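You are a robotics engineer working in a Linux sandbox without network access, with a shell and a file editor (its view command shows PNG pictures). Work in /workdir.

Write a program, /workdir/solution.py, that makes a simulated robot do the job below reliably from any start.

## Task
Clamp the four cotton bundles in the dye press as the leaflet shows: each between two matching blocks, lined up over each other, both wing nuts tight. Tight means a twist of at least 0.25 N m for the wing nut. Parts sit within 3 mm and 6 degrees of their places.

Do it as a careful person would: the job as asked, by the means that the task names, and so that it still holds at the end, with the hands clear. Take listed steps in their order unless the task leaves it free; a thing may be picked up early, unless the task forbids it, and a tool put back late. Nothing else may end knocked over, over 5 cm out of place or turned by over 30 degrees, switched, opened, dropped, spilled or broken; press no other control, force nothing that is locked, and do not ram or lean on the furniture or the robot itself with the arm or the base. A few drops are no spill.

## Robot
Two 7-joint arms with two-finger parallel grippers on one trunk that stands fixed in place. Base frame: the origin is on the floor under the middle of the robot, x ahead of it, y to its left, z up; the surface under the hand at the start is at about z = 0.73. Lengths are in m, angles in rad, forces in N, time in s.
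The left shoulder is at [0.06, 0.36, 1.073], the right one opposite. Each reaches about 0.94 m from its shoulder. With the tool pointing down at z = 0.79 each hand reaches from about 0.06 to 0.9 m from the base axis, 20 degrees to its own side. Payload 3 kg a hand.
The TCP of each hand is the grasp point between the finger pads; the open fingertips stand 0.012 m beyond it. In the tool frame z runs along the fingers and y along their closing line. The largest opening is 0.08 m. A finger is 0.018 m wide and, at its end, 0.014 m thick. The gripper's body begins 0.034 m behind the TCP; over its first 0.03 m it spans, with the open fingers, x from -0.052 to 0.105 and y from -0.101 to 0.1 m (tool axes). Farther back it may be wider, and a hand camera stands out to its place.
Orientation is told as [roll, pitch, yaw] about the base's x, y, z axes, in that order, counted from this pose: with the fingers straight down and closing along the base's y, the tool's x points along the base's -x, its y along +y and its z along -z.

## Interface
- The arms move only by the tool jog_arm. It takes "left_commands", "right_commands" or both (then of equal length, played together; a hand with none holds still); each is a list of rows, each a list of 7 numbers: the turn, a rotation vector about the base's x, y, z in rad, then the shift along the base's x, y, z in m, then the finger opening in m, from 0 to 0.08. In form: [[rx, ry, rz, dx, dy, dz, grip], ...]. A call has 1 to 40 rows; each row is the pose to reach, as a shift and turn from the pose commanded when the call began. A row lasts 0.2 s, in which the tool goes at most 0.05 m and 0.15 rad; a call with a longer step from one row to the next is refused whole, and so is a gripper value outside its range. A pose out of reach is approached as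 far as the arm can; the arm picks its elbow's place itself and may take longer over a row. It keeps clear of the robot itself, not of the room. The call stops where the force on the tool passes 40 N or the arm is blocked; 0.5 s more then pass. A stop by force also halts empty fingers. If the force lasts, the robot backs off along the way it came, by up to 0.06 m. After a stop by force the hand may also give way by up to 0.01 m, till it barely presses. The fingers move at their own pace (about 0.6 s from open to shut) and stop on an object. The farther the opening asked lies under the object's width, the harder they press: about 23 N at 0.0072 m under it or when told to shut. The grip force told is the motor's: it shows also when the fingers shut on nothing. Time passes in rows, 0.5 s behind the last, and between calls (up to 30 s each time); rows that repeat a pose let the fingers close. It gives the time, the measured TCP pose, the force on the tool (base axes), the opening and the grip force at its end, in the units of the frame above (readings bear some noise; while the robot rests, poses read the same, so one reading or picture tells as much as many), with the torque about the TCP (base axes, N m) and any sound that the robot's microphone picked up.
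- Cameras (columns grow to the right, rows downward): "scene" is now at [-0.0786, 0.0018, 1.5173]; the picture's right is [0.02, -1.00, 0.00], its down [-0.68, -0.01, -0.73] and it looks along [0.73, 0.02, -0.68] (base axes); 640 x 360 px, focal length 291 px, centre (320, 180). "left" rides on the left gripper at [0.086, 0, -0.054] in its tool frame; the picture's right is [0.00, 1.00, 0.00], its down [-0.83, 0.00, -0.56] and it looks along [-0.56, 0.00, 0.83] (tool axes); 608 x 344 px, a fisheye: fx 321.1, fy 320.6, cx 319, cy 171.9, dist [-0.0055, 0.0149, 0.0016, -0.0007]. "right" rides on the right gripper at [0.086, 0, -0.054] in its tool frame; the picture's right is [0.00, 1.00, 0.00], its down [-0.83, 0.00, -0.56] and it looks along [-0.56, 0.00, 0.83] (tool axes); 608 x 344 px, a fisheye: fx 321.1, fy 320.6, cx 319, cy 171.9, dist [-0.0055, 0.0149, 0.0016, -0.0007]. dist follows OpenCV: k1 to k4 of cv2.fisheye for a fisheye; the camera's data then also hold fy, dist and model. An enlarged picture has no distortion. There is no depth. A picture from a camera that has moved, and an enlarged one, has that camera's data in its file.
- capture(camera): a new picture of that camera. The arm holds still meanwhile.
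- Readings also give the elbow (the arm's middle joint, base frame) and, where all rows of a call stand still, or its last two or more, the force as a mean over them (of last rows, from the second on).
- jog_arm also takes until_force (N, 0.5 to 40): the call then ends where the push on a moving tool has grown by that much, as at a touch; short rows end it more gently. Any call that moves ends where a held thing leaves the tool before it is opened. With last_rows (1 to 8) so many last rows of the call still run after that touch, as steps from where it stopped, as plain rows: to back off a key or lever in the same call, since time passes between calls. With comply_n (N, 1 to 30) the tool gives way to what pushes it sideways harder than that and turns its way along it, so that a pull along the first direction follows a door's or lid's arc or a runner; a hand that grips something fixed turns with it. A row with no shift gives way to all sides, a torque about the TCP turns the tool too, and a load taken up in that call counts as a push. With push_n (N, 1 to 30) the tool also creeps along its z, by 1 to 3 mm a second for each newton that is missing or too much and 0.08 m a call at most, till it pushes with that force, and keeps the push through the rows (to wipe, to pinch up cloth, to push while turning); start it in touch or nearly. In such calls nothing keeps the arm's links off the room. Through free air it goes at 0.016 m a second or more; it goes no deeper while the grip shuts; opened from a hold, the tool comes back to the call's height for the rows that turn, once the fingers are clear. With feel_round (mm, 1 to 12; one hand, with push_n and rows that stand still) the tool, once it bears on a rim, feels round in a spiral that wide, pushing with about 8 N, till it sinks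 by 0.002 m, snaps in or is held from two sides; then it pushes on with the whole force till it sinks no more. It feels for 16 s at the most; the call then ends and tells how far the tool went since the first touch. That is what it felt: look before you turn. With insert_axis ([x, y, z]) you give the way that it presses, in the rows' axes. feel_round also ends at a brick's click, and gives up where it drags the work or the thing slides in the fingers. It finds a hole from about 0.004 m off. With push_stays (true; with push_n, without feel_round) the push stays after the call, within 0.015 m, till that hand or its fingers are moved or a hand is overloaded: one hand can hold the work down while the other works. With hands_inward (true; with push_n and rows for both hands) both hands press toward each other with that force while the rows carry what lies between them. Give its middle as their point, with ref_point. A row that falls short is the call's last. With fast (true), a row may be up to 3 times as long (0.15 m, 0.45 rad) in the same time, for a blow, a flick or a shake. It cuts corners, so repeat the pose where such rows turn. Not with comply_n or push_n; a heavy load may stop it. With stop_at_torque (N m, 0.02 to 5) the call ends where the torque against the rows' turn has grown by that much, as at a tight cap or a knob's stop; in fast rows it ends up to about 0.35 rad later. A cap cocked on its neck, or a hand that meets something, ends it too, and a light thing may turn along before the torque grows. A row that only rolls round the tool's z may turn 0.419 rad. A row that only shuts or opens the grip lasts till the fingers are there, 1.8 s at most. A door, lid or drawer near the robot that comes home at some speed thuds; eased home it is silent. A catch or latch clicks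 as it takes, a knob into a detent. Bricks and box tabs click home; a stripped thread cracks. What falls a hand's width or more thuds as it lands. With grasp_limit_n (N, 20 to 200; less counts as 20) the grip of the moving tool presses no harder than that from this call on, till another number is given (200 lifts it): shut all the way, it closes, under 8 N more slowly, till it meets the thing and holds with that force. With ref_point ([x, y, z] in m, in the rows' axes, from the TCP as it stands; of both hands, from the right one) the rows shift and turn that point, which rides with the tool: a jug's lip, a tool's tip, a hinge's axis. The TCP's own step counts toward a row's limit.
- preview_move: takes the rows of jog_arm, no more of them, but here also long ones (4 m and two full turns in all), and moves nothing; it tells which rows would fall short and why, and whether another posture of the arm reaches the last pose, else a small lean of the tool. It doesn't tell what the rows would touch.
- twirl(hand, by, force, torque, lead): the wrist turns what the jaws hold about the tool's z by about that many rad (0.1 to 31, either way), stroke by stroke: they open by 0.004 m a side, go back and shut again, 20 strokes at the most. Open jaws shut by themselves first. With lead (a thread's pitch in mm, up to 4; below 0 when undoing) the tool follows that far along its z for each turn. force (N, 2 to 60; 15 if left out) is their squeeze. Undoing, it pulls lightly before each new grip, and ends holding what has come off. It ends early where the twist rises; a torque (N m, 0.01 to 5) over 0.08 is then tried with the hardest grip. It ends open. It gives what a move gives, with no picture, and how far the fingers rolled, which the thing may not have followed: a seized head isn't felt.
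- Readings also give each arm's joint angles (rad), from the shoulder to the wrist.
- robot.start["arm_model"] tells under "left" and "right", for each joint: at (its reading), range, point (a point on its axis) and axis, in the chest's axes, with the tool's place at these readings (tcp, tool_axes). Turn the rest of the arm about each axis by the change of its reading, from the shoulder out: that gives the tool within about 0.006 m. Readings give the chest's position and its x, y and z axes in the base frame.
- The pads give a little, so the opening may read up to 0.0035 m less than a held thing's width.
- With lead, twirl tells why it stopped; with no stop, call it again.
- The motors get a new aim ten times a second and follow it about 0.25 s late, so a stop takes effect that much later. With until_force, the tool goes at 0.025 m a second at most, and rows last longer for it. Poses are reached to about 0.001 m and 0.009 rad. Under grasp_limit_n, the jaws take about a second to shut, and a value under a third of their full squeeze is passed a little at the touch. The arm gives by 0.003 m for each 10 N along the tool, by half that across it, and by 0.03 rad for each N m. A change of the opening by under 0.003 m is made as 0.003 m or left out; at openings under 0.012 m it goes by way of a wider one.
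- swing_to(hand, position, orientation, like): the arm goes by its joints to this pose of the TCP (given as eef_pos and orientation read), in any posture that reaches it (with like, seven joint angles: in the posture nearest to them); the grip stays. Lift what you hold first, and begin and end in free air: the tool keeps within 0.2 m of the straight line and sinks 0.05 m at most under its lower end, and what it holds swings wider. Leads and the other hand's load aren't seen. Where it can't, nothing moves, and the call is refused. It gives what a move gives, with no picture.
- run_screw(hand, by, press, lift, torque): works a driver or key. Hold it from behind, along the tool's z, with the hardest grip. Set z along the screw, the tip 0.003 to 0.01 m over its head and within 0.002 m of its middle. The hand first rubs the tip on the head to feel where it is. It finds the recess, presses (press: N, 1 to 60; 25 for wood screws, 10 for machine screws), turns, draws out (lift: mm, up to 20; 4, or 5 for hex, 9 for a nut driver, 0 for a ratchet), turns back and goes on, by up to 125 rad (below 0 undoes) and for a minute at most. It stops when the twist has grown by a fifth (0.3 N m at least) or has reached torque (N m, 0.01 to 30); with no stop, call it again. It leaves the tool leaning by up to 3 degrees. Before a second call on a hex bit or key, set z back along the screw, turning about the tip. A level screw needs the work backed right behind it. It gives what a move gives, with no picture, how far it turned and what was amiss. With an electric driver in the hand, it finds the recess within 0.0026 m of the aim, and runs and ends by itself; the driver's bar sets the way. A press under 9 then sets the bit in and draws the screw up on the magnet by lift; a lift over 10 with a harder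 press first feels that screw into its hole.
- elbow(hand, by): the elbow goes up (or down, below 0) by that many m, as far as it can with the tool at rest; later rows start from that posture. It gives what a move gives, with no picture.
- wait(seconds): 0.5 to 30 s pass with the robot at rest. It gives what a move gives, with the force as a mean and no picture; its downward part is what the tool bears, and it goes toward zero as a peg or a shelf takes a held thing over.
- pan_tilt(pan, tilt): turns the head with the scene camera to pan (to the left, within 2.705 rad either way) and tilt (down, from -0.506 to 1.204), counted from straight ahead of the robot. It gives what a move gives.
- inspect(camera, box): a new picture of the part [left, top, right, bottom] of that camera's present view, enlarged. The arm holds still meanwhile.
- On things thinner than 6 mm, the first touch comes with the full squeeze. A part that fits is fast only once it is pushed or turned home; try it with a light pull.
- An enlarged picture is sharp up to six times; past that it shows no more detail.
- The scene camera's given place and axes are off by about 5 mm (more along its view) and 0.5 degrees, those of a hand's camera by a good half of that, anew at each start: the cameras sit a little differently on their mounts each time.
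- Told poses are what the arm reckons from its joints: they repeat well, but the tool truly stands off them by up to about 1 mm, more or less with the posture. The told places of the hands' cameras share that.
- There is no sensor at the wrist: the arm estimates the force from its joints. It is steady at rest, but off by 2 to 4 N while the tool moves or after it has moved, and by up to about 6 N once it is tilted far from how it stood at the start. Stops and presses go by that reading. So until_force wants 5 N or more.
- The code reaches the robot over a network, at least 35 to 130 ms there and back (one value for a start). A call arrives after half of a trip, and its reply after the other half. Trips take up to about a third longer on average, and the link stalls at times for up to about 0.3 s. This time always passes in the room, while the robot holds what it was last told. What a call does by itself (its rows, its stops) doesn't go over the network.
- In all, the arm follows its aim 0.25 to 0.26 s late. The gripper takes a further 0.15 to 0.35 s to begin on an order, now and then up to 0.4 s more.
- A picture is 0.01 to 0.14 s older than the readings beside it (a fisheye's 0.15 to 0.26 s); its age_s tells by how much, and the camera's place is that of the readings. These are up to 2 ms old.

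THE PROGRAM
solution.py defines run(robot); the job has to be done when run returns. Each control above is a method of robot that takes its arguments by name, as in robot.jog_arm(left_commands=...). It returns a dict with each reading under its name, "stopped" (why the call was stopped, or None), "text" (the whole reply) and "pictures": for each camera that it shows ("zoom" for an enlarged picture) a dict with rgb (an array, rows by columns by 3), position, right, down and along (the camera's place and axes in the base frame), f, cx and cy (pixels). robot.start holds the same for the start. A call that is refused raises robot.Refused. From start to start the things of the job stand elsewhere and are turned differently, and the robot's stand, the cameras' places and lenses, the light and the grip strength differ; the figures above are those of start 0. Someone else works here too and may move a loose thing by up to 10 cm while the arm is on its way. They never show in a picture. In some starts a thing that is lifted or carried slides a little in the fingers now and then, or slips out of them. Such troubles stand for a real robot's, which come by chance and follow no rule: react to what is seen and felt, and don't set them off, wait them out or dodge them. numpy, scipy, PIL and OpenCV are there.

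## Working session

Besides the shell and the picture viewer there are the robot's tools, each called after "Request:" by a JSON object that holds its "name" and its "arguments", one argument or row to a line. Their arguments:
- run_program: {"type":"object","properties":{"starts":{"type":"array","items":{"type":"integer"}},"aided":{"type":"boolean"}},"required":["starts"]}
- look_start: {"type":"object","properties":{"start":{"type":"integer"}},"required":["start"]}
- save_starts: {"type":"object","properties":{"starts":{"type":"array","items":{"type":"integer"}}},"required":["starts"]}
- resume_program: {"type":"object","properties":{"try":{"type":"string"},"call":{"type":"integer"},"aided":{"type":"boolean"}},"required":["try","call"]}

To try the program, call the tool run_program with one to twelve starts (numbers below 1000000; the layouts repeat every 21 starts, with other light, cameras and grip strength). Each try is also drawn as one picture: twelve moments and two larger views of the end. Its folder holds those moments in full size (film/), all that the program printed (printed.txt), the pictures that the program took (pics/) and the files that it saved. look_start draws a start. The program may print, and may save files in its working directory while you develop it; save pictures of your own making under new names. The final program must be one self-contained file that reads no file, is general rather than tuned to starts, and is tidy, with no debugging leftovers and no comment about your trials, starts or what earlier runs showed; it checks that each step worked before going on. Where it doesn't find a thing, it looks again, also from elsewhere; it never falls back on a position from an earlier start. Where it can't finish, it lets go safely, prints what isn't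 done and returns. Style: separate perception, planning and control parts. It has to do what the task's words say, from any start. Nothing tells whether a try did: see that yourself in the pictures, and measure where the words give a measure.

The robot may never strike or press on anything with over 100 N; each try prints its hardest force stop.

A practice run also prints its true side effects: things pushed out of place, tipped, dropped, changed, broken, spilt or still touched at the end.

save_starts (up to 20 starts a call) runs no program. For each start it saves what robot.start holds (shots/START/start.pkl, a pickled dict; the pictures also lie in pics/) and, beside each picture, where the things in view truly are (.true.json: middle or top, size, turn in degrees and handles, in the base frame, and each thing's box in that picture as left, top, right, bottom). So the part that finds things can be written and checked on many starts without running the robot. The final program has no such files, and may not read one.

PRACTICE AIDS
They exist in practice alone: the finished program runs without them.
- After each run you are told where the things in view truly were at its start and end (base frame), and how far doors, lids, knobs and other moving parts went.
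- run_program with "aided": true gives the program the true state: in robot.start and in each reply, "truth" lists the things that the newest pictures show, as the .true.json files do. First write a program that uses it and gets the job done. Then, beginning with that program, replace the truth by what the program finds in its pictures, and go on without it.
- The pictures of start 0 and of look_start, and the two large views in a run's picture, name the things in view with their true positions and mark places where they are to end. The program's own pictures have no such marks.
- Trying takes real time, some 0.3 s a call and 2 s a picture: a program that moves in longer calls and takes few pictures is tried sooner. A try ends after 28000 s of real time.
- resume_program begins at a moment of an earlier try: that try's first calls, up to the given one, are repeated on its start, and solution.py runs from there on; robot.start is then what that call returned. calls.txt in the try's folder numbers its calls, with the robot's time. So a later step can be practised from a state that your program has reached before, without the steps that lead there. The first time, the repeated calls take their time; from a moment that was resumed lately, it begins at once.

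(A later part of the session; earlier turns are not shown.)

```bash
cd /workdir && ls runs | tail -20; ls runs/062_start42 runs/062_start42/* | head -50; cat runs/062_start42/printed.txt | tail -20
```

```text
048_start43
049_start43
050_start43
051_start43
052_start43
053_start43
054_start43
055_start43
056_start43
057_start43
058_start43
059_start43
062_start42
062_start45
062_start48
062_start49
062_start64
062_start65
062_start67
062_start72
runs/062_start42/calls.txt
runs/062_start42/film.png
runs/062_start42/log.txt
runs/062_start42/printed.txt
runs/062_start42/rec.pkl
runs/062_start42/solution.py
runs/062_start42/state_100.pkl
runs/062_start42/state_120.pkl
runs/062_start42/state_138.pkl
runs/062_start42/state_171.pkl
runs/062_start42/state_192.pkl
runs/062_start42/state_214.pkl
runs/062_start42/state_234.pkl
runs/062_start42/state_253.pkl
runs/062_start42/state_273.pkl
runs/062_start42/state_291.pkl
runs/062_start42/state_316.pkl
runs/062_start42/state_337.pkl
runs/062_start42/state_359.pkl
runs/062_start42/state_379.pkl
runs/062_start42/state_398.pkl
runs/062_start42/state_418.pkl
runs/062_start42/state_436.pkl
runs/062_start42/state_44.pkl
runs/062_start42/state_463.pkl
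runs/062_start42/state_486.pkl
runs/062_start42/state_507.pkl
runs/062_start42/state_530.pkl
runs/062_start42/state_558.pkl
runs/062_start42/state_587.pkl
runs/062_start42/state_62.pkl
runs/062_start42/state_80.pkl

runs/062_start42:
calls.txt
film
film.png
log.txt
pics
printed.txt
rec.pkl
solution.py
state_100.pkl
state_120.pkl
state_138.pkl
state_171.pkl
state_192.pkl
state_214.pkl
state_234.pkl
state_253.pkl
Looking again: the arm fell short of its aim
Looking again: stopped in row 5 (left hand): the held thing left the tool; the commanded pose is now the measured one
UNDONE [] 18
cpu 75
```

```bash
cd /workdir && cat src/20_perception.py | sed -n 1,330p
```

```text
# ======================================================================================
# Perception
# ======================================================================================

def camera_pose(picture):
    axes = np.stack([picture["right"], picture["down"], picture["along"]], 1)
    return pose(picture["position"], turn=Rotation.from_matrix(axes).as_rotvec())


def sample(image, pixels):
    return cv2.remap(image, pixels.astype(np.float32), None, cv2.INTER_LINEAR,
                     borderMode=cv2.BORDER_REPLICATE)


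class View:
    """A picture without distortion, its camera's pose and the bodies that stand before the lens."""

    def __init__(self, picture, frame, hiders=(), tool=None):
        self.rgb = cv2.GaussianBlur(picture["rgb"].astype(np.float32), (0, 0), 0.8)
        self.size = np.array(self.rgb.shape[1::-1])
        self.focal = picture["f"]
        self.centre = np.array([picture["cx"], picture["cy"]]) - 0.5
        self.pose, self.eye = frame, frame[:3, 3]
        self.hiders, self.tool = list(hiders), tool
        self._edge_maps, self._blurred = {}, {1: self.rgb}

    def shift(self, change):
        self.pose = change @ self.pose
        self.eye = self.pose[:3, 3]

    def project(self, points):
        local = (points - self.eye) @ self.pose[:3, :3]
        return self.centre + self.focal * local[..., :2] / np.maximum(local[..., 2:], 1e-3)

    def shows(self, points):
        pixels = self.project(points)
        return ((pixels > 3) & (pixels < self.size - 4)).all(-1)

    def along_rays(self, points, z):
        """Where the lines of sight through the points meet the level z."""
        rays = points - self.eye
        return self.eye + rays * (z - self.eye[2]) / np.minimum(rays[..., 2:], -1e-3)

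    def on_level(self, pixels, z):
        return self.along_rays(apply(self.pose, with_z((pixels - self.centre) / self.focal, 1)), z)

    def pixel_size(self, points):
        return max(np.median((points - self.eye) @ self.pose[:3, 2]), 0.02) / self.focal

    def outline(self, shape, frame, hiders):
        """The edge samples of a body that show here: their indices, pixels and normals."""
        shown = shape.visible(apply(inv(frame), self.eye))
        points = apply(frame, shape.points[shown])
        clear = self.shows(points)
        for other, place in self.hiders + list(hiders):
            back = inv(place)
            clear[clear] = ~other.hides(apply(back, points[clear]), apply(back, self.eye), 0.001)
        shown, points = shown[clear], points[clear]
        pixels = self.project(points)
        along = unit(self.project(points + 1e-4 * shape.tangents[shown] @ frame[:3, :3].T) - pixels)
        return shown, pixels, along[:, ::-1] * [-1, 1]

    def edge_maps(self, shrink):
        """How clearly the shrunk picture has an edge at each pixel, for eight directions."""
        if shrink not in self._edge_maps:
            small = cv2.resize(self.rgb, None, fx=1 / shrink, fy=1 / shrink, interpolation=cv2.INTER_AREA)
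            across, down = (cv2.Sobel(small, -1, *order, scale=1 / 8) for order in ((1, 0), (0, 1)))
            light = cv2.blur(small.mean(2), (3, 3)) + 25
            slopes = np.array([norm(c * across + s * down, axis=2) / light
                               for c, s in heading(np.arange(8) * np.pi / 8).astype(np.float32)])
            slopes = np.maximum(slopes - np.roll(slopes, 4, 0), 0)
            self._edge_maps[shrink] = np.array([cv2.GaussianBlur(s / (s + 0.08), (0, 0), 0.7) for s in slopes])
        return self._edge_maps[shrink]

    def nearest_edges(self, pixels, normals, reach, coarse):
        """For each pixel the way along its normal to the likeliest edge; nan where there is none."""
        if coarse not in self._blurred:
            self._blurred[coarse] = cv2.GaussianBlur(self.rgb, (0, 0), 0.8 * np.sqrt(coarse ** 2 - 1))
        image, normals, reach = self._blurred[coarse], normals * coarse, max(2.5, reach / coarse)
        ways = np.arange(-np.ceil(reach) - 1.5, np.ceil(reach) + 1.6, 0.5)
        lines = pixels[:, None] + ways[:, None] * normals[:, None]
        sideways = (normals[:, ::-1] * [1, -1])[:, None]
        colours = sum(sample(image, lines + k * sideways) for k in (-2, -1, 0, 1, 2)) / 5
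        slope = norm(colours[:, 4:] - colours[:, :-4], axis=2) / 2
        before, here, after = slope[:, :-2], slope[:, 1:-1], slope[:, 2:]
        contrast = here / (colours[:, 3:-3].mean(2) + 25)
        merit = (contrast / (contrast + 0.08) * np.exp(-1.4 * (ways[3:-3] / reach) ** 2)
                 * ((here > before) & (here >= after) & (contrast > 0.025)))
        best = np.arange(len(pixels)), merit.argmax(1)
        fine = 0.25 * (before - after)[best] / np.minimum((before - 2 * here + after)[best], -1e-9)
        return np.where(merit[best] > 0, coarse * (ways[3:-3][best[1]] + fine), np.nan)


@dataclass
class Fit:
    """A body's pose, how many of its edge samples could show and how many lie on edges."""
    pose: np.ndarray
    shown: int
    met: int

    @property
    def support(self):
        return self.met / max(self.shown, 25)

    @property
    def evidence(self):
        return self.met - 0.55 * self.shown


def adjust(scene, spread, reaches, start=0.0):
    """Find the numbers for which the edges of a scene lie best on the edges in its pictures.

    scene(numbers) lists (view, shape, pose, hiders); spread tells how far from 0 each number may
    be expected. Edges are sought within each of the reaches in turn. Gives the numbers and the fits.
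    """
    spread = np.maximum(spread, 1e-7)
    numbers = np.zeros(len(spread)) + start
    for reach in reaches:
        matches = []
        for view, shape, frame, hiders in scene(numbers):
            shown, pixels, normals = view.outline(shape, frame, hiders)
            points, ways, size = shape.points[shown], np.zeros(0), 1.0
            if len(shown):
                size = view.pixel_size(apply(frame, points))
                ways = view.nearest_edges(pixels, normals, reach / size, max(1, int(shape.fuzz / size)))
            found = ~np.isnan(ways)
            targets = pixels[found] + ways[found, None] * normals[found]
            matches.append((points[found], targets, normals[found] / max(0.6, shape.fuzz / size), len(shown)))

        def misses(values):
            return [((view.project(apply(frame, points)) - targets) * normals).sum(1)
                    for (view, _, frame, _), (points, targets, normals, _) in zip(scene(values), matches)]

        miss = np.concatenate(misses(numbers))
        slopes = np.stack([np.concatenate(misses(numbers + 1e-6 * axis)) - miss
                           for axis in np.eye(len(numbers))], 1) / 1e-6
        shares = np.concatenate([np.full(len(m[0]), min(1, 80 / max(m[3], 1))) for m in matches])
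        change = np.zeros(len(numbers))
        for slack in np.geomspace(max(1.0, reach / 0.0004), 1, 6):
            weights = shares / (1 + ((miss + slopes @ change) / slack) ** 2)
            change = -np.linalg.solve(slopes.T @ (weights[:, None] * slopes) + np.diag(spread ** -2.0),
                                      slopes.T @ (weights * miss) + numbers / spread ** 2)
        numbers = numbers + change
    return numbers, [Fit(sight[2], match[3], int((np.abs(miss) < 2).sum()))
                     for sight, match, miss in zip(scene(numbers), matches, misses(numbers))]


def search(view, shape, guesses, span, hiders=(), axes=EYE[:2, :3]):
    """Slide each guessed pose over the span along two axes; gives them best first."""
    size = view.pixel_size(guesses[0][:3, 3])
    shrink = max(1, round(np.clip(0.0015, span / 13, span / 8) / size))
    maps = view.edge_maps(shrink)
    count = min(14, int(np.ceil(span / size / shrink)))
    shifts = grid(*[np.linspace(-span, span, 2 * count + 1)] * 2) @ axes
    ranked = []
    for guess in guesses:
        shown, _, normals = view.outline(shape, guess, hiders)
        if len(shown) < 12:
            continue
        some = slice(None, None, 1 + len(shown) // 220)
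        directions = np.round(np.arctan2(normals[some, 1], normals[some, 0]) * 8 / np.pi).astype(int) % 8
        pixels = view.project(apply(guess, shape.points[shown[some]]) + shifts[:, None])
        cells = np.clip((pixels + 0.5) / shrink, 0, np.array(maps.shape[:0:-1]) - 1).astype(int)
        scores = maps[directions, cells[..., 1], cells[..., 0]].mean(1)
        ranked.append((scores.max(), pose(shifts[scores.argmax()]) @ guess))
    return [frame for _, frame in sorted(ranked, key=lambda entry: -entry[0])]


# How far a pose may be off its guess: along x, y and z, then about them.
RESTING = (0.005, 0.005, 0, 0, 0, 0.2)
STEADY = (0.0005, 0.0005, 0.0003, 0, 0, 0.001)
PUSHED = (0.001, 0.001, 0.0003, 0, 0, 0.01)
LYING = (0.005, 0.005, 0, 0.1, 0.1, 0.2)
ASKEW = (0.005, 0.005, 0.0001, 0.01, 0.01, 0.2)
UNSURE = (0.005, 0.005, 0.003, 0.1, 0.1, 0.2)
ON_THREAD = (0.0002, 0.0002, 0.005, 0.02, 0.02, 0.2)
UNCALIBRATED = (0.01, 0.01, 0.005, 0.01, 0.01, 0.05)


def freedom(frame):
    """The spread of the pose of a part that rests like that."""
    return RESTING if tilt_of(frame) < 0.01 else LYING if is_on_side(frame) else UNSURE


def refine(view, shape, start, reach, spread=RESTING, hiders=()):
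    """The fit of a body whose edges are all within reach of where the start pose puts them."""
    spin = np.r_[0, 0, 0, start[:3, 2]] * shape.is_round

    def scene(change):
        return [(view, shape, moved(start, change - spin * (spin @ change)), hiders)]

    return adjust(scene, spread, (reach, 0.0015, 0.001, 0.0006))[1][0]


def locate(view, shape, guesses, span, spread=RESTING, hiders=(), axes=EYE[:2, :3], tries=2):
    """The best fit of a body near one of the guessed poses."""
    fits = []
    for start in search(view, shape, guesses, span, hiders, axes)[:tries]:
        fits.append(refine(view, shape, start, np.clip(span / 5, 0.0015, max(0.0024, span / 8)), spread, hiders))
        if fits[-1].support < 0.85:
            fits += [refine(view, shape, nearer, 0.001, spread, hiders)
                     for nearer in search(view, shape, [start], span / 4, hiders, axes)]
    return max(fits, key=lambda fit: fit.support, default=Fit(guesses[0], 100, 0))


def tints(rgb):
    """Log ratios of red and blue to green, which shade leaves much as they are, and log green."""
    logs = np.log(rgb + 6)
    return np.stack([logs[..., 0] - logs[..., 1], logs[..., 2] - logs[..., 1], logs[..., 1]], -1)


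def find_mat(view):
    """The pose of the green mat, its x pointing away from the robot; None if it isn't in view."""
    tint = tints(view.rgb)
    tint -= np.median(tint, axis=(0, 1))  # takes out the colour cast
    best, least_error = None, 0.25
    for greenness in (0.22, 0.32, 0.12, 0.42):
        green = ((tint[..., 0] < -greenness) & (tint[..., 1] < 0.45)).astype(np.uint8)
        green = cv2.morphologyEx(green, cv2.MORPH_OPEN, np.ones((2, 2), np.uint8))
        count, labels, stats, _ = cv2.connectedComponentsWithStats(green, connectivity=4)
        if count < 2:
            continue
        pixels = np.argwhere(labels == 1 + stats[1:, cv2.CC_STAT_AREA].argmax())[:, ::-1]
        middle, sides, angle = cv2.minAreaRect(view.on_level(pixels, MAT_Z)[:, :2].astype(np.float32))
        error = np.abs(np.sort(sides) / MAT_SIZE - 1).max()
        if error < least_error:
            best, least_error = pose((*middle, MAT_Z), wrap(np.radians(angle + 90 * (sides[0] > sides[1])), np.pi)), error
    return best


def resting_poses(kind, spot, bench):
    """The heights and tilts that a part may have about a spot: on the table, on a ledge or across its edge."""
    reach = min(kind.radius, 0.03)
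    if past_mat(bench.mat, spot) > reach - 0.012:
        yield pose(UP * TABLE_Z)
    ledges = [(apply(bench.mat, with_z(rectangle(*MAT_SIZE), 0))[:, :2], TABLE_Z, MAT_THICKNESS)]
    if bench.press is not None:
        ledges += [(part.footprint, MAT_Z, part.kind.height) for part in [bench.base, *bench.loose] if part.kind is not NUT]
    for outline, floor, height in ledges:
        overs = ((spot[:2] - outline) * outward(outline)).sum(1)
        hinge = np.cross(UP, with_z(outward(outline)[overs.argmax()], 0))
        if overs.max() < 0.008:
            yield pose(UP * (floor + height))
        for past in (0.15 * reach, 0.6 * reach) if -0.014 < overs.max() < reach + 0.006 else ():
            tilt = np.arcsin(min(0.8, height / (reach + past)))
            yield pose(UP * (floor + reach * np.sin(tilt)), turn=tilt * hinge)


def attitudes(kind, axis=0.0):
    """The ways in which a part may lie on a level, each at all its yaws; a long part lies along the axis."""
    if kind.radius > 0.1:
        return [swivelled(EYE, axis + np.add.outer((0, np.pi)[:3 - kind.folds], np.arange(-2, 3) * 0.02).ravel())]
    ways = [swivelled(EYE, [0] if kind.shape.is_round else np.arange(0, 2 * np.pi / kind.folds - 0.01, np.pi / 18))]
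    if kind.lying is not None:
        ways += [[pose(yaw=yaw) @ kind.lying @ pose(yaw=roll) for yaw in np.arange(30) * np.pi / 15]
                 for roll in (NUT_ROLLS if kind is NUT else [0])]
    return ways


@dataclass
class Blob:
    middle: np.ndarray
    radius: float  # of the largest disc that it holds
    length: float  # of its core
    axis: float


class Clutter:
    """A map, on and around the mat, of what a view shows to be neither mat nor table."""

    CELL = 0.001
    LOW, HIGH = -WORK_SIZE / 2, WORK_SIZE / 2 + [0.012, 0]

    def __init__(self, view, mat):
        self.view, self.mat = view, mat
        axes = [np.arange(low, high, self.CELL) for low, high in zip(self.LOW, self.HIGH)]
        local = grid(*axes).reshape(len(axes[0]), -1, 2)
        points = apply(mat, with_z(local, 0))
        tint = tints(sample(view.rgb, view.project(points)))
        outside, shown = box_gap(local, MAT_SIZE / 2), view.shows(points)
        on_mat, on_table = shown & (outside < -0.003), shown & (outside > 0.012)
        green = np.median(tint[on_mat], axis=0)
        self.mask = (on_mat & ((tint[..., 0] > green[0] + 0.27) | (tint[..., 2] < green[2] - 1))).astype(np.uint8)
        if on_table.any():
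            change = tint - np.median(tint[on_table], axis=0)
            self.mask |= on_table & ((norm(change[..., :2], axis=-1) > 0.12) | (change[..., 2] < -0.9))
        self.mask = cv2.morphologyEx(self.mask, cv2.MORPH_CLOSE, np.ones((3, 3), np.uint8))
        _, labels, stats, _ = cv2.connectedComponentsWithStats(1 - self.mask, connectivity=4)
        self.mask[(stats[:, cv2.CC_STAT_AREA] * self.CELL ** 2 < 0.002)[labels]] = 1
        self.whole = self.mask.copy()
        self.judged = on_mat
        for body in view.hiders:
            self.erase(body, 0.012)

    def cells(self, points):
        local = apply(inv(self.mat), self.view.along_rays(points, MAT_Z))[..., :2]
        return np.clip((local - self.LOW) / self.CELL, -9999, 9999)[..., ::-1].round().astype(np.int32)

    def silhouette(self, body):
        shape, frame = body
        image = np.zeros_like(self.mask)
        for corners in shape.corners:
            cv2.fillConvexPoly(image, cv2.convexHull(self.cells(apply(frame, corners))), 1)
        return image

    def bears_out(self, part):
        """Whether the map is filled where the part would show against the mat; against the table it may not be."""
        inside = (self.silhouette(part.body) > 0) & self.judged
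        return not inside.any() or self.whole[inside].mean() > (0.15 if part.kind in (WASHER, NUT) else 0.7)

    def erase(self, body, margin=0.004):
        size = 2 * round(margin / self.CELL) + 1
        self.mask[cv2.dilate(self.silhouette(body), np.ones((size, size), np.uint8)) > 0] = 0

    def blobs(self):
        """What is left on the map, thickest first; the caller erases what it makes out."""
        for _ in range(60):
            depth = cv2.distanceTransform(np.pad(self.mask, 1), cv2.DIST_L2, 5)[1:-1, 1:-1]
            peak = np.unravel_index(depth.argmax(), depth.shape)
            radius = float(depth[peak])
            if radius * self.CELL < 0.0025:
                return
            labels = cv2.connectedComponents((depth > 0.72 * radius).astype(np.uint8))[1]
            core = labels == labels[peak]
            points = apply(self.mat, with_z(np.argwhere(core) * self.CELL + self.LOW, 0))
            middle = points.mean(0)
            axis = np.linalg.svd((points - middle).T @ (points - middle))[0][:, 0]
            yield Blob(middle, radius * self.CELL, np.ptp(points @ axis), np.arctan2(axis[1], axis[0]))
            if self.mask[peak]:
                self.mask[cv2.distanceTransform((~core).astype(np.uint8), cv2.DIST_L2, 5) < radius] = 0
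```

```bash
cd /workdir && cat src/20_perception.py | sed -n 330,610p; cat dev/rec.py dev/t_full.py
```

```text
                self.mask[cv2.distanceTransform((~core).astype(np.uint8), cv2.DIST_L2, 5) < radius] = 0


def likely_kinds(blob):
    if blob.length > 0.13:
        return (BASE,) if blob.radius > 0.042 else PLANKS if blob.radius > 0.022 else ()
    sizes = (((BUNDLE,), 0.023, 0.05), (BLOCKS, 0.014, 0.034), ((WASHER,), 0.003, 0.02), ((NUT,), 0, 0.016))
    return [kind for kinds, least, most in sizes if least < blob.radius < most for kind in kinds]


def is_found(kind, fit):
    return fit.support > (0.6 if kind is BUNDLE else 0.68)


def fit_blob(view, blob, kind, bench):
    """The best fit of that kind of part to a blob; odd ways of lying have to fit better."""
    fits, hiders = [], bench.bodies()[:1]
    for rest in resting_poses(kind, view.along_rays(blob.middle, MAT_Z + kind.height / 2), bench):
        rest[:2, 3] = view.along_rays(blob.middle, rest[2, 3] + kind.height / 2)[:2]
        oddness = 0.08 * (tilt_of(rest) > 0 or rest[2, 3] > MAT_Z + 0.001)
        for turns in attitudes(kind, blob.axis):
            fit = locate(view, kind.shape, [rest @ turn for turn in turns], 0.014, freedom(rest @ turns[0]), hiders)
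            fits.append(replace(fit, met=fit.met - oddness * fit.shown))
        if max(fit.support for fit in fits) > 0.9:
            break
    return max(fits, key=lambda fit: fit.support)


def find_stray(view, kind, bench):
    """A part of that kind that has fallen on the press, or None."""
    fits = []
    for ledge in [bench.base] + [bench.placed(step) for step in bench.stack if step in bench.tops or step.kind in PLANKS]:
        far = ledge.kind.outline.max(0) // 0.03
        spots = with_z(0.03 * grid(*[np.arange(-count, count + 1) for count in far]), ledge.kind.height)
        for turns in attitudes(kind)[:2]:
            guesses = [ledge.pose @ pose(spot) @ turn for spot in spots for turn in turns]
            fits.append(locate(view, kind.shape, guesses, 0.018, ASKEW, [bench.press_body], tries=4))
    best = max(fits, key=lambda fit: fit.evidence)
    log("stray", best, best.pose)
    return Part(kind, best.pose) if best.support > 0.8 else None


def find_again(view, part, hiders=(), span=0.012, spreads=None, yaws=(0,)):
    """The pose of a part that should be about where it was."""
    guesses = swivelled(part.pose, yaws)
    if part.kind is NUT:
        guesses = [unrolled(guess) @ pose(yaw=roll) for guess in guesses for roll in NUT_ROLLS]
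    for spread in spreads or (freedom(part.pose), UNSURE):
        fit = locate(view, part.kind.shape, guesses, span, spread, hiders, tries=3)
        log("seen", fit, part.pose)
        if is_found(part.kind, fit):
            return fit.pose
    raise Trouble(f"the {part.kind.name} isn't where it was expected")


def follow_load(view, load):
    """Bring a load's pose up to date; gives whether it has shifted in the fingers."""
    shape, before = load.kind.shape, view.tool @ load.seeming
    fit = locate(view, shape, [before], 0.006, UNSURE, axes=view.tool[:3, 1:3].T)
    log("held", fit, before)
    if not is_found(load.kind, fit):
        raise Trouble(f"the {load.kind.name} has slipped in the fingers")
    shown, pixels, normals = view.outline(shape, before, ())
    points = apply(fit.pose, shape.points[shown])
    if np.std(((view.project(points) - pixels) * normals).sum(1)) * view.pixel_size(points) < 0.00045:
        return False
    load.pose, load.seeming = inv(view.tool) @ fit.pose @ inv(load.seeming) @ load.pose, inv(view.tool) @ fit.pose
    log("SLID")
    return True


def follow_press(view, bench, landmark=(BASE.shape, EYE), hiders=()):
    """The pose of the press, which shouldn't have moved much, from a body that is given in its frame."""
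    shape, place = landmark
    hiders = [*hiders, *(bench.placed(step).body for step in bench.stack if step.kind.shape is not shape)]
    fit = refine(view, shape, bench.press @ place, 0.002, STEADY, hiders)
    if fit.support < 0.75:
        pushed = locate(view, shape, [bench.press @ place], 0.004, PUSHED, hiders)
        fit = pushed if pushed.support > fit.support + 0.08 else fit
    log("press", fit, bench.press @ place)
    if fit.support < 0.6:
        raise Trouble("the press isn't where it was")
    return fit.pose @ inv(place)


def find_press(view, bench):
    """The pose of the press with all that is in it, where it may have been moved."""
    shape, before = bench.press_body
    for tiles, turns in ((0, 3), (2, 12), (2, 38)):
        shifts = with_z(0.05 * grid(*[np.arange(-tiles, tiles + 1)] * 2), 0)
        guesses = [pose(shift) @ frame for frame in swivelled(at_height(before, MAT_Z), np.arange(-turns, turns + 1) * 0.04)
                   for shift in shifts]
        fit = locate(view, shape, guesses, 0.025, tries=3)
        log("whole press", fit, before)
        if fit.support > 0.6:
            return fit.pose
    raise Trouble("the press can't be made out")


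def find_nut(view, seat, hiders=()):
    """The pose of the nut on the rod over that seat; None if there is none."""
    guesses = swivelled(raised(seat, 0.005), np.arange(24) * np.pi / 24)
    fit = locate(view, NUT.shape, guesses, 0.008, ON_THREAD, hiders, np.array([UP, 0.2 * view.pose[:3, 0]]), tries=4)
    log("nut", fit, seat)
    return fit.pose if is_found(NUT, fit) else None


def check_tops(view, bench, slack, others=()):
    """Take the uppermost parts off the stack that the view shows to be gone or out of place."""
    for step in bench.tops:
        part, hiders = bench.placed(step), [bench.without(step).press_body, *others]
        if step.kind is NUT or len(view.outline(*part.body, hiders)[0]) < 0.25 * len(step.kind.shape.points):
            continue
        fit = refine(view, *part.body, 0.002, ASKEW, hiders)
        if fit.support < 0.8:
            farther = locate(view, step.kind.shape, swivelled(part.pose, np.arange(-3, 4) * 0.1), 0.012, ASKEW, hiders)
            fit = farther if farther.support > fit.support + 0.1 else fit
        miss = inv(part.pose) @ fit.pose
        log("top", fit, part.pose)
        if is_found(step.kind, fit) and (norm(miss[:3, 3]) > 0.0022 + slack or norm(turn_of(miss)) > 0.07 + 20 * slack):
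            bench.stack.remove(step)
            bench.loose.append(Part(step.kind, levelled(fit.pose) if tilt_of(fit.pose) < 0.04 else fit.pose))
        elif fit.support < 0.35:
            bench.stack.remove(step)


def shows_all_bundles(view, bench):
    """Whether the closed press shows cloth, which is less yellow than the board, at the side of each bundle."""
    def coolness(step):
        part = bench.placed(step)
        side = np.sign(apply(inv(part.pose), view.eye)[1]) * step.kind.outline[:, 1].max()
        points = grid(np.linspace(-0.02, 0.02, 9), [side], np.linspace(0.3, 0.7, 3) * step.kind.height)
        return np.median(tints(sample(view.rgb, view.project(apply(part.pose, points))[None])) @ (-1, 1, 0))

    wood = next(coolness(step) for step in STEPS if step.kind is BOARD)
    log("cloth", np.array([100 * (coolness(step) - wood) for step in STEPS if step.kind is BUNDLE]))
    return all(coolness(step) > wood + 0.1 for step in STEPS if step.kind is BUNDLE)


class Sight(NamedTuple):
    """A body as a camera shows it that isn't calibrated yet."""
    camera: str
    view: View
    shape: Shape
    fit: Fit

    @property
    def place(self):
        """Its pose if it stands on the mat's level."""
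        return pose(self.view.along_rays(self.fit.pose[:3, 3], MAT_Z), yaw_of(self.fit.pose))


class Eyes:
    """The three cameras, with what has been learnt about how they sit on their mounts."""

    def __init__(self, link):
        self.link = link
        self.lenses = dict(link.robot.start["pictures"])
        self.mounts = {hand: inv(link.tool(hand)) @ camera_pose(self.lenses[hand]) for hand in HANDS}
        self.corrections = {camera: EYE for camera in self.lenses}
        self.are_calibrated = False

    def box_around(self, camera, points):
        """The part of a camera's picture that holds the points."""
        lens = self.lenses[camera]
        frame = self.link.tool(camera) @ self.mounts[camera] if camera in HANDS else camera_pose(lens)
        local = apply(inv(frame @ self.corrections[camera]), points)
        off_axis = np.arctan2(norm(local[:, :2], axis=1), local[:, 2])
        spread = off_axis if "dist" in lens else np.tan(np.minimum(off_axis, 1.4))
        pixels = lens["f"] * spread[:, None] * unit(local[:, :2]) + [lens["cx"], lens["cy"]]
        size = np.array(lens["rgb"].shape[1::-1])
        half = np.maximum(np.ptp(pixels, axis=0), size / 7) / 2
        middle = np.clip((pixels.min(0) + pixels.max(0)) / 2, 20 - half, size - 20 + half)
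        return [int(v) for v in np.r_[np.maximum(middle - half, 0), np.minimum(middle + half + 1, size)]]

    def view(self, camera, picture):
        if camera not in HANDS:
            return View(picture, camera_pose(picture) @ self.corrections[camera])
        frame = pose(self.link.offsets[camera]) @ camera_pose(picture)
        tool = frame @ inv(self.mounts[camera])
        return View(picture, frame @ self.corrections[camera], [(hand_shape(self.link.width(camera)), tool)], tool)

    def look(self, camera, points):
        """An enlarged view of the points."""
        self.link.come_to_rest()
        reply = self.link.call("inspect", camera=camera, box=self.box_around(camera, np.array(points)))
        return self.view(camera, reply["pictures"]["zoom"])

    def look_at(self, camera, *bodies, margin=0.01):
        corners = np.concatenate([apply(frame, np.concatenate(shape.corners)) for shape, frame in bodies])
        return self.look(camera, (corners[:, None] + with_z(rectangle(2, 2) * margin, 0)).reshape(-1, 3))

    def look_at_load(self, arm, *bodies):
        return self.look_at(arm.hand, (arm.load.kind.shape, arm.aim @ arm.load.pose), *bodies)

    def sight(self, camera, shape, guess):
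        view = self.look_at(camera, (shape, guess))
        return Sight(camera, view, shape, locate(view, shape, swivelled(guess, np.arange(-2, 3) * 0.01), 0.03, UNCALIBRATED))

    def sight_pads(self, hand):
        pads = pad_shape(self.link.width(hand))
        view = self.look(hand, apply(self.link.tool(hand), pads.points))
        view.hiders = []
        guesses = [pose(depth * unit(view.tool[:3, 3] - view.eye)) @ view.tool for depth in np.arange(-4, 5) * 0.0015]
        return Sight(hand, view, pads, locate(view, pads, guesses, 0.008, (0.004,) * 6, axes=view.pose[:3, :2].T))

    def sight_mat(self):
        """The head turns to other sides if the mat isn't in view."""
        for head in (None, (0, 0.75), (0.5, 0.75), (-0.5, 0.75), (0, 1.1), (0, 0.4)):
            if head:
                self.link.call("pan_tilt", pan=head[0], tilt=head[1])
            self.lenses["scene"] = self.link.call("capture", camera="scene")["pictures"]["scene"]
            rough = find_mat(self.view("scene", self.lenses["scene"]))
            sight = rough is not None and self.sight("scene", MAT, rough)
            if sight and sight.fit.support > 0.6:
                return sight
        raise Trouble("the mat with the parts isn't in view")

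    def survey(self, camera, bench):
        """Forget the loose parts that a camera shows to be gone, and add the missing ones that it shows."""
        clutter = Clutter(self.look(camera, apply(bench.mat, with_z(rectangle(*WORK_SIZE + [0.04, 0]), 0))), bench.mat)
        bench.loose = list(filter(clutter.bears_out, bench.loose))
        for body in bench.bodies():
            clutter.erase(body)
        views, wanted = [], bench.missing
        for blob in clutter.blobs():
            kinds = [kind for kind in likely_kinds(blob) if kind in wanted & bench.missing]
            if not kinds:
                continue
            half = (0.15, 0.07) if blob.length > 0.13 else (0.05, 0.05)
            around = apply(pose(blob.middle, blob.axis), with_z(2 * rectangle(*half), 0))
            view = next((view for view in views if view.shows(around).all()), None) or self.look(camera, around)
            views.append(view)
            fits = {kind: fit_blob(view, blob, kind, bench) for kind in kinds}
            found = [Part(kind, fit.pose) for kind, fit in fits.items() if is_found(kind, fit)]
            part = max(filter(clutter.bears_out, found), default=None,
                       key=lambda part: fits[part.kind].evidence * part.kind.shape.step)
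            if part:
                log(camera + " " + part.kind.name, fits[part.kind], EYE)
                clutter.erase(part.body)
                bench.add(part)

    def calibrate(self, sights):
        """Learn how the cameras sit and how far the arms are off; gives the poses of the mat and the press."""
        places = {sight.shape: sight.place for sight in sights if sight.shape in (MAT, BASE.shape)}
        spreads = {"scene": (0.007,) * 3 + (0.009,) * 3, **dict.fromkeys(places, (0.02, 0.02, 0, 0, 0, 0.1))}
        for hand in HANDS:
            spreads[hand], spreads[hand + " arm"] = (0.003,) * 3 + (0.005,) * 3, (0.0008,) * 3 + (0,) * 3
        spreads.update({sight.view: (0.0003,) * 3 + (0.001,) * 3 for sight in sights if sight.shape in places})
        spread = np.concatenate(list(spreads.values()))

        def scene(numbers):
            changes, listed = dict(zip(spreads, numbers.reshape(-1, 6))), []
            for camera, view, shape, _ in sights:
                true = view.tool
                if shape in places:
                    true = moved(places[shape], changes[shape] + changes[view] - changes.get(camera + " arm", 0))
                listed.append((view, shape, view.pose @ inv(view.pose @ moved(EYE, changes[camera])) @ true, ()))
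            return listed

        def mismatch(numbers):
            pixels = [view.project(apply(seeming, shape.points[::9])) - view.project(apply(sight.fit.pose, shape.points[::9]))
                      for (view, shape, seeming, _), sight in zip(scene(numbers * spread), sights)]
            return np.r_[np.concatenate(pixels).ravel() / 2, numbers]

        start = least_squares(mismatch, np.zeros(len(spread)), max_nfev=8).x * spread
        numbers, fits = adjust(scene, spread, (0.001, 0.0008, 0.0006), start)
        log("calibration", np.array([fit.support * 100 for fit in fits]))
        if min(fit.support for fit in fits) < 0.55:
            raise Trouble("the cameras don't agree on where the press is")
        changes = dict(zip(spreads, numbers.reshape(-1, 6)))
        for camera in self.corrections:
            self.corrections[camera] = self.corrections[camera] @ moved(EYE, changes[camera])
        for hand in HANDS:
            self.link.offsets[hand] += changes[hand + " arm"][:3]
        self.are_calibrated = True
        return [moved(places[shape], changes[shape]) for shape in (MAT, BASE.shape)]




# ---- dev: recorder
import pickle, time, traceback, gzip
FROM=None; STOP=lambda job:False; job=None
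class Halt(BaseException): pass
class Rec:
    def __init__(s, robot):
        s.r=robot; s.start=robot.start; s.Refused=robot.Refused; s.n=0; s.f=open('rec.pkl','wb'); pickle.dump(dict(robot.start),s.f); s.truth=robot.start.get('truth')
    def __getattr__(s,name):
        def f(**kw):
            s.n+=1
            try: r=getattr(s.r,name)(**kw)
            except s.Refused as e:
                pickle.dump((name,kw,str(e)),s.f); raise
            o=dict(r)
            o['pictures']={c:{**p,'rgb':cv2.imencode('.png',p['rgb'],[cv2.IMWRITE_PNG_COMPRESSION,1])[1]} for c,p in r['pictures'].items()}
            pickle.dump((name,kw,o),s.f); s.f.flush()
            if r.get('truth'): s.truth=r['truth']
            x=[l for l in r.get('text','').split('\n') if 'sound' in l.lower() or 'heard' in l.lower()]
            if r.get('stopped') or x: log('stop',str(r.get('stopped'))[:160],*x)
            return r
        return f
def main(robot):
    global job
    job=restore(robot,FROM) if FROM else Fitter(robot)
    try: print('UNDONE',work(job)[:1],len(job.bench.stack))
    except Halt: print('halted at',len(job.bench.stack))
    else: job.clear_hands()
LOGF=None
def run(robot):
    global LOGF
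    LOGF=open('log.txt','w')
    try: main(Rec(robot))
    except Exception: print(traceback.format_exc()[-900:]); raise SystemExit(1)
    finally: print('cpu %d'%time.process_time())
def _f(v):
    if isinstance(v,(float,np.floating)): return '%.1f'%(v*1000) if abs(v)<0.05 else '%.2f'%v
    if isinstance(v,np.ndarray): return '['+' '.join('%.1f'%x for x in v.ravel())+']'
    P=lambda T:'(%.3f %.3f %.3f y%d t%d)'%(*T[:3,3],np.degrees(yaw_of(T)),np.degrees(tilt_of(T)))
    if isinstance(v,Transfer): return f"{'MOUNT %d'%STEPS.index(v.step) if v.step else 'MOVE'} {v.part.kind.name} {v.take.hand} g{v.part.kind.grips.index(v.take.grip)} {P(v.take.pose)}->{P(v.put.pose)}"
    if isinstance(v,Drag): return f'DRAG {v.part.kind.name} {v.hand} {P(v.path[0]@DOWN)}->{P(v.path[-1]@DOWN)}'
    if isinstance(v,Walk): return f'WALK {P(v.goal)} '+' '.join('%d:%.3f,%.2f,%.3f'%(s.end,s.first_pull,s.yaw,s.last_pull) for s in v.strides)
    return str(v)[:200]
def log(*a):
    if a[0]=='STATE':
        save(a[1])
        if STOP(a[1]): raise Halt()
        return
    if len(a)==3 and isinstance(a[1],Fit):
        f,e=a[1],a[2]; a=(a[0],'%.2f/%d'%(f.support,f.shown),(f.pose-e)[:3,3]*1000,np.degrees(turn_of(f.pose@inv(e))))
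    print('%d'%(job.link.robot.n if job else 0),' '.join(_f(v) for v in a),file=LOGF,flush=True)
def dump_state(job):
    b=job.bench; P=lambda ps:[(p.kind.name,p.pose) for p in ps]
    return dict(mat=b.mat,press=b.press,stack=[STEPS.index(s) for s in b.stack],loose=P(b.loose),offs=job.link.offsets,corr=job.eyes.corrections,mounts=job.eyes.mounts,
        lenses={c:{**l,'rgb':np.zeros(l['rgb'].shape,np.uint8)} for c,l in job.eyes.lenses.items()},
        arms={h:(a.aim,a.opening) for h,a in job.arms.items()})
KINDS=BLOCKS+(BOARD,BAR,BUNDLE,WASHER,NUT)
def save(job):
    pickle.dump(dump_state(job),gzip.open('state_%d.pkl'%job.link.robot.n,'wb'))
def restore(robot,path):
    d=pickle.load(gzip.open(path,'rb')); K={k.name:k for k in KINDS}; P=lambda ps:[Part(K[n],T) for n,T in ps]
    robot.start=dict(robot.start); robot.start['pictures']=d['lenses']
    job=Fitter(robot); job.bench=Bench(d['mat'],d['press'],[STEPS[i] for i in d['stack']],P(d['loose']))
    job.eyes.corrections,job.eyes.mounts,job.link.offsets=d['corr'],d['mounts'],d['offs']; job.eyes.are_calibrated=True
    for h,(aim,op) in d['arms'].items():
        a=job.arms[h]; a.aim,a.opening=aim,op
        if norm((a.aim-a.tool)[:3,3])>0.0015: a.aim=a.tool
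    return job
MOST_SETBACKS=3
```

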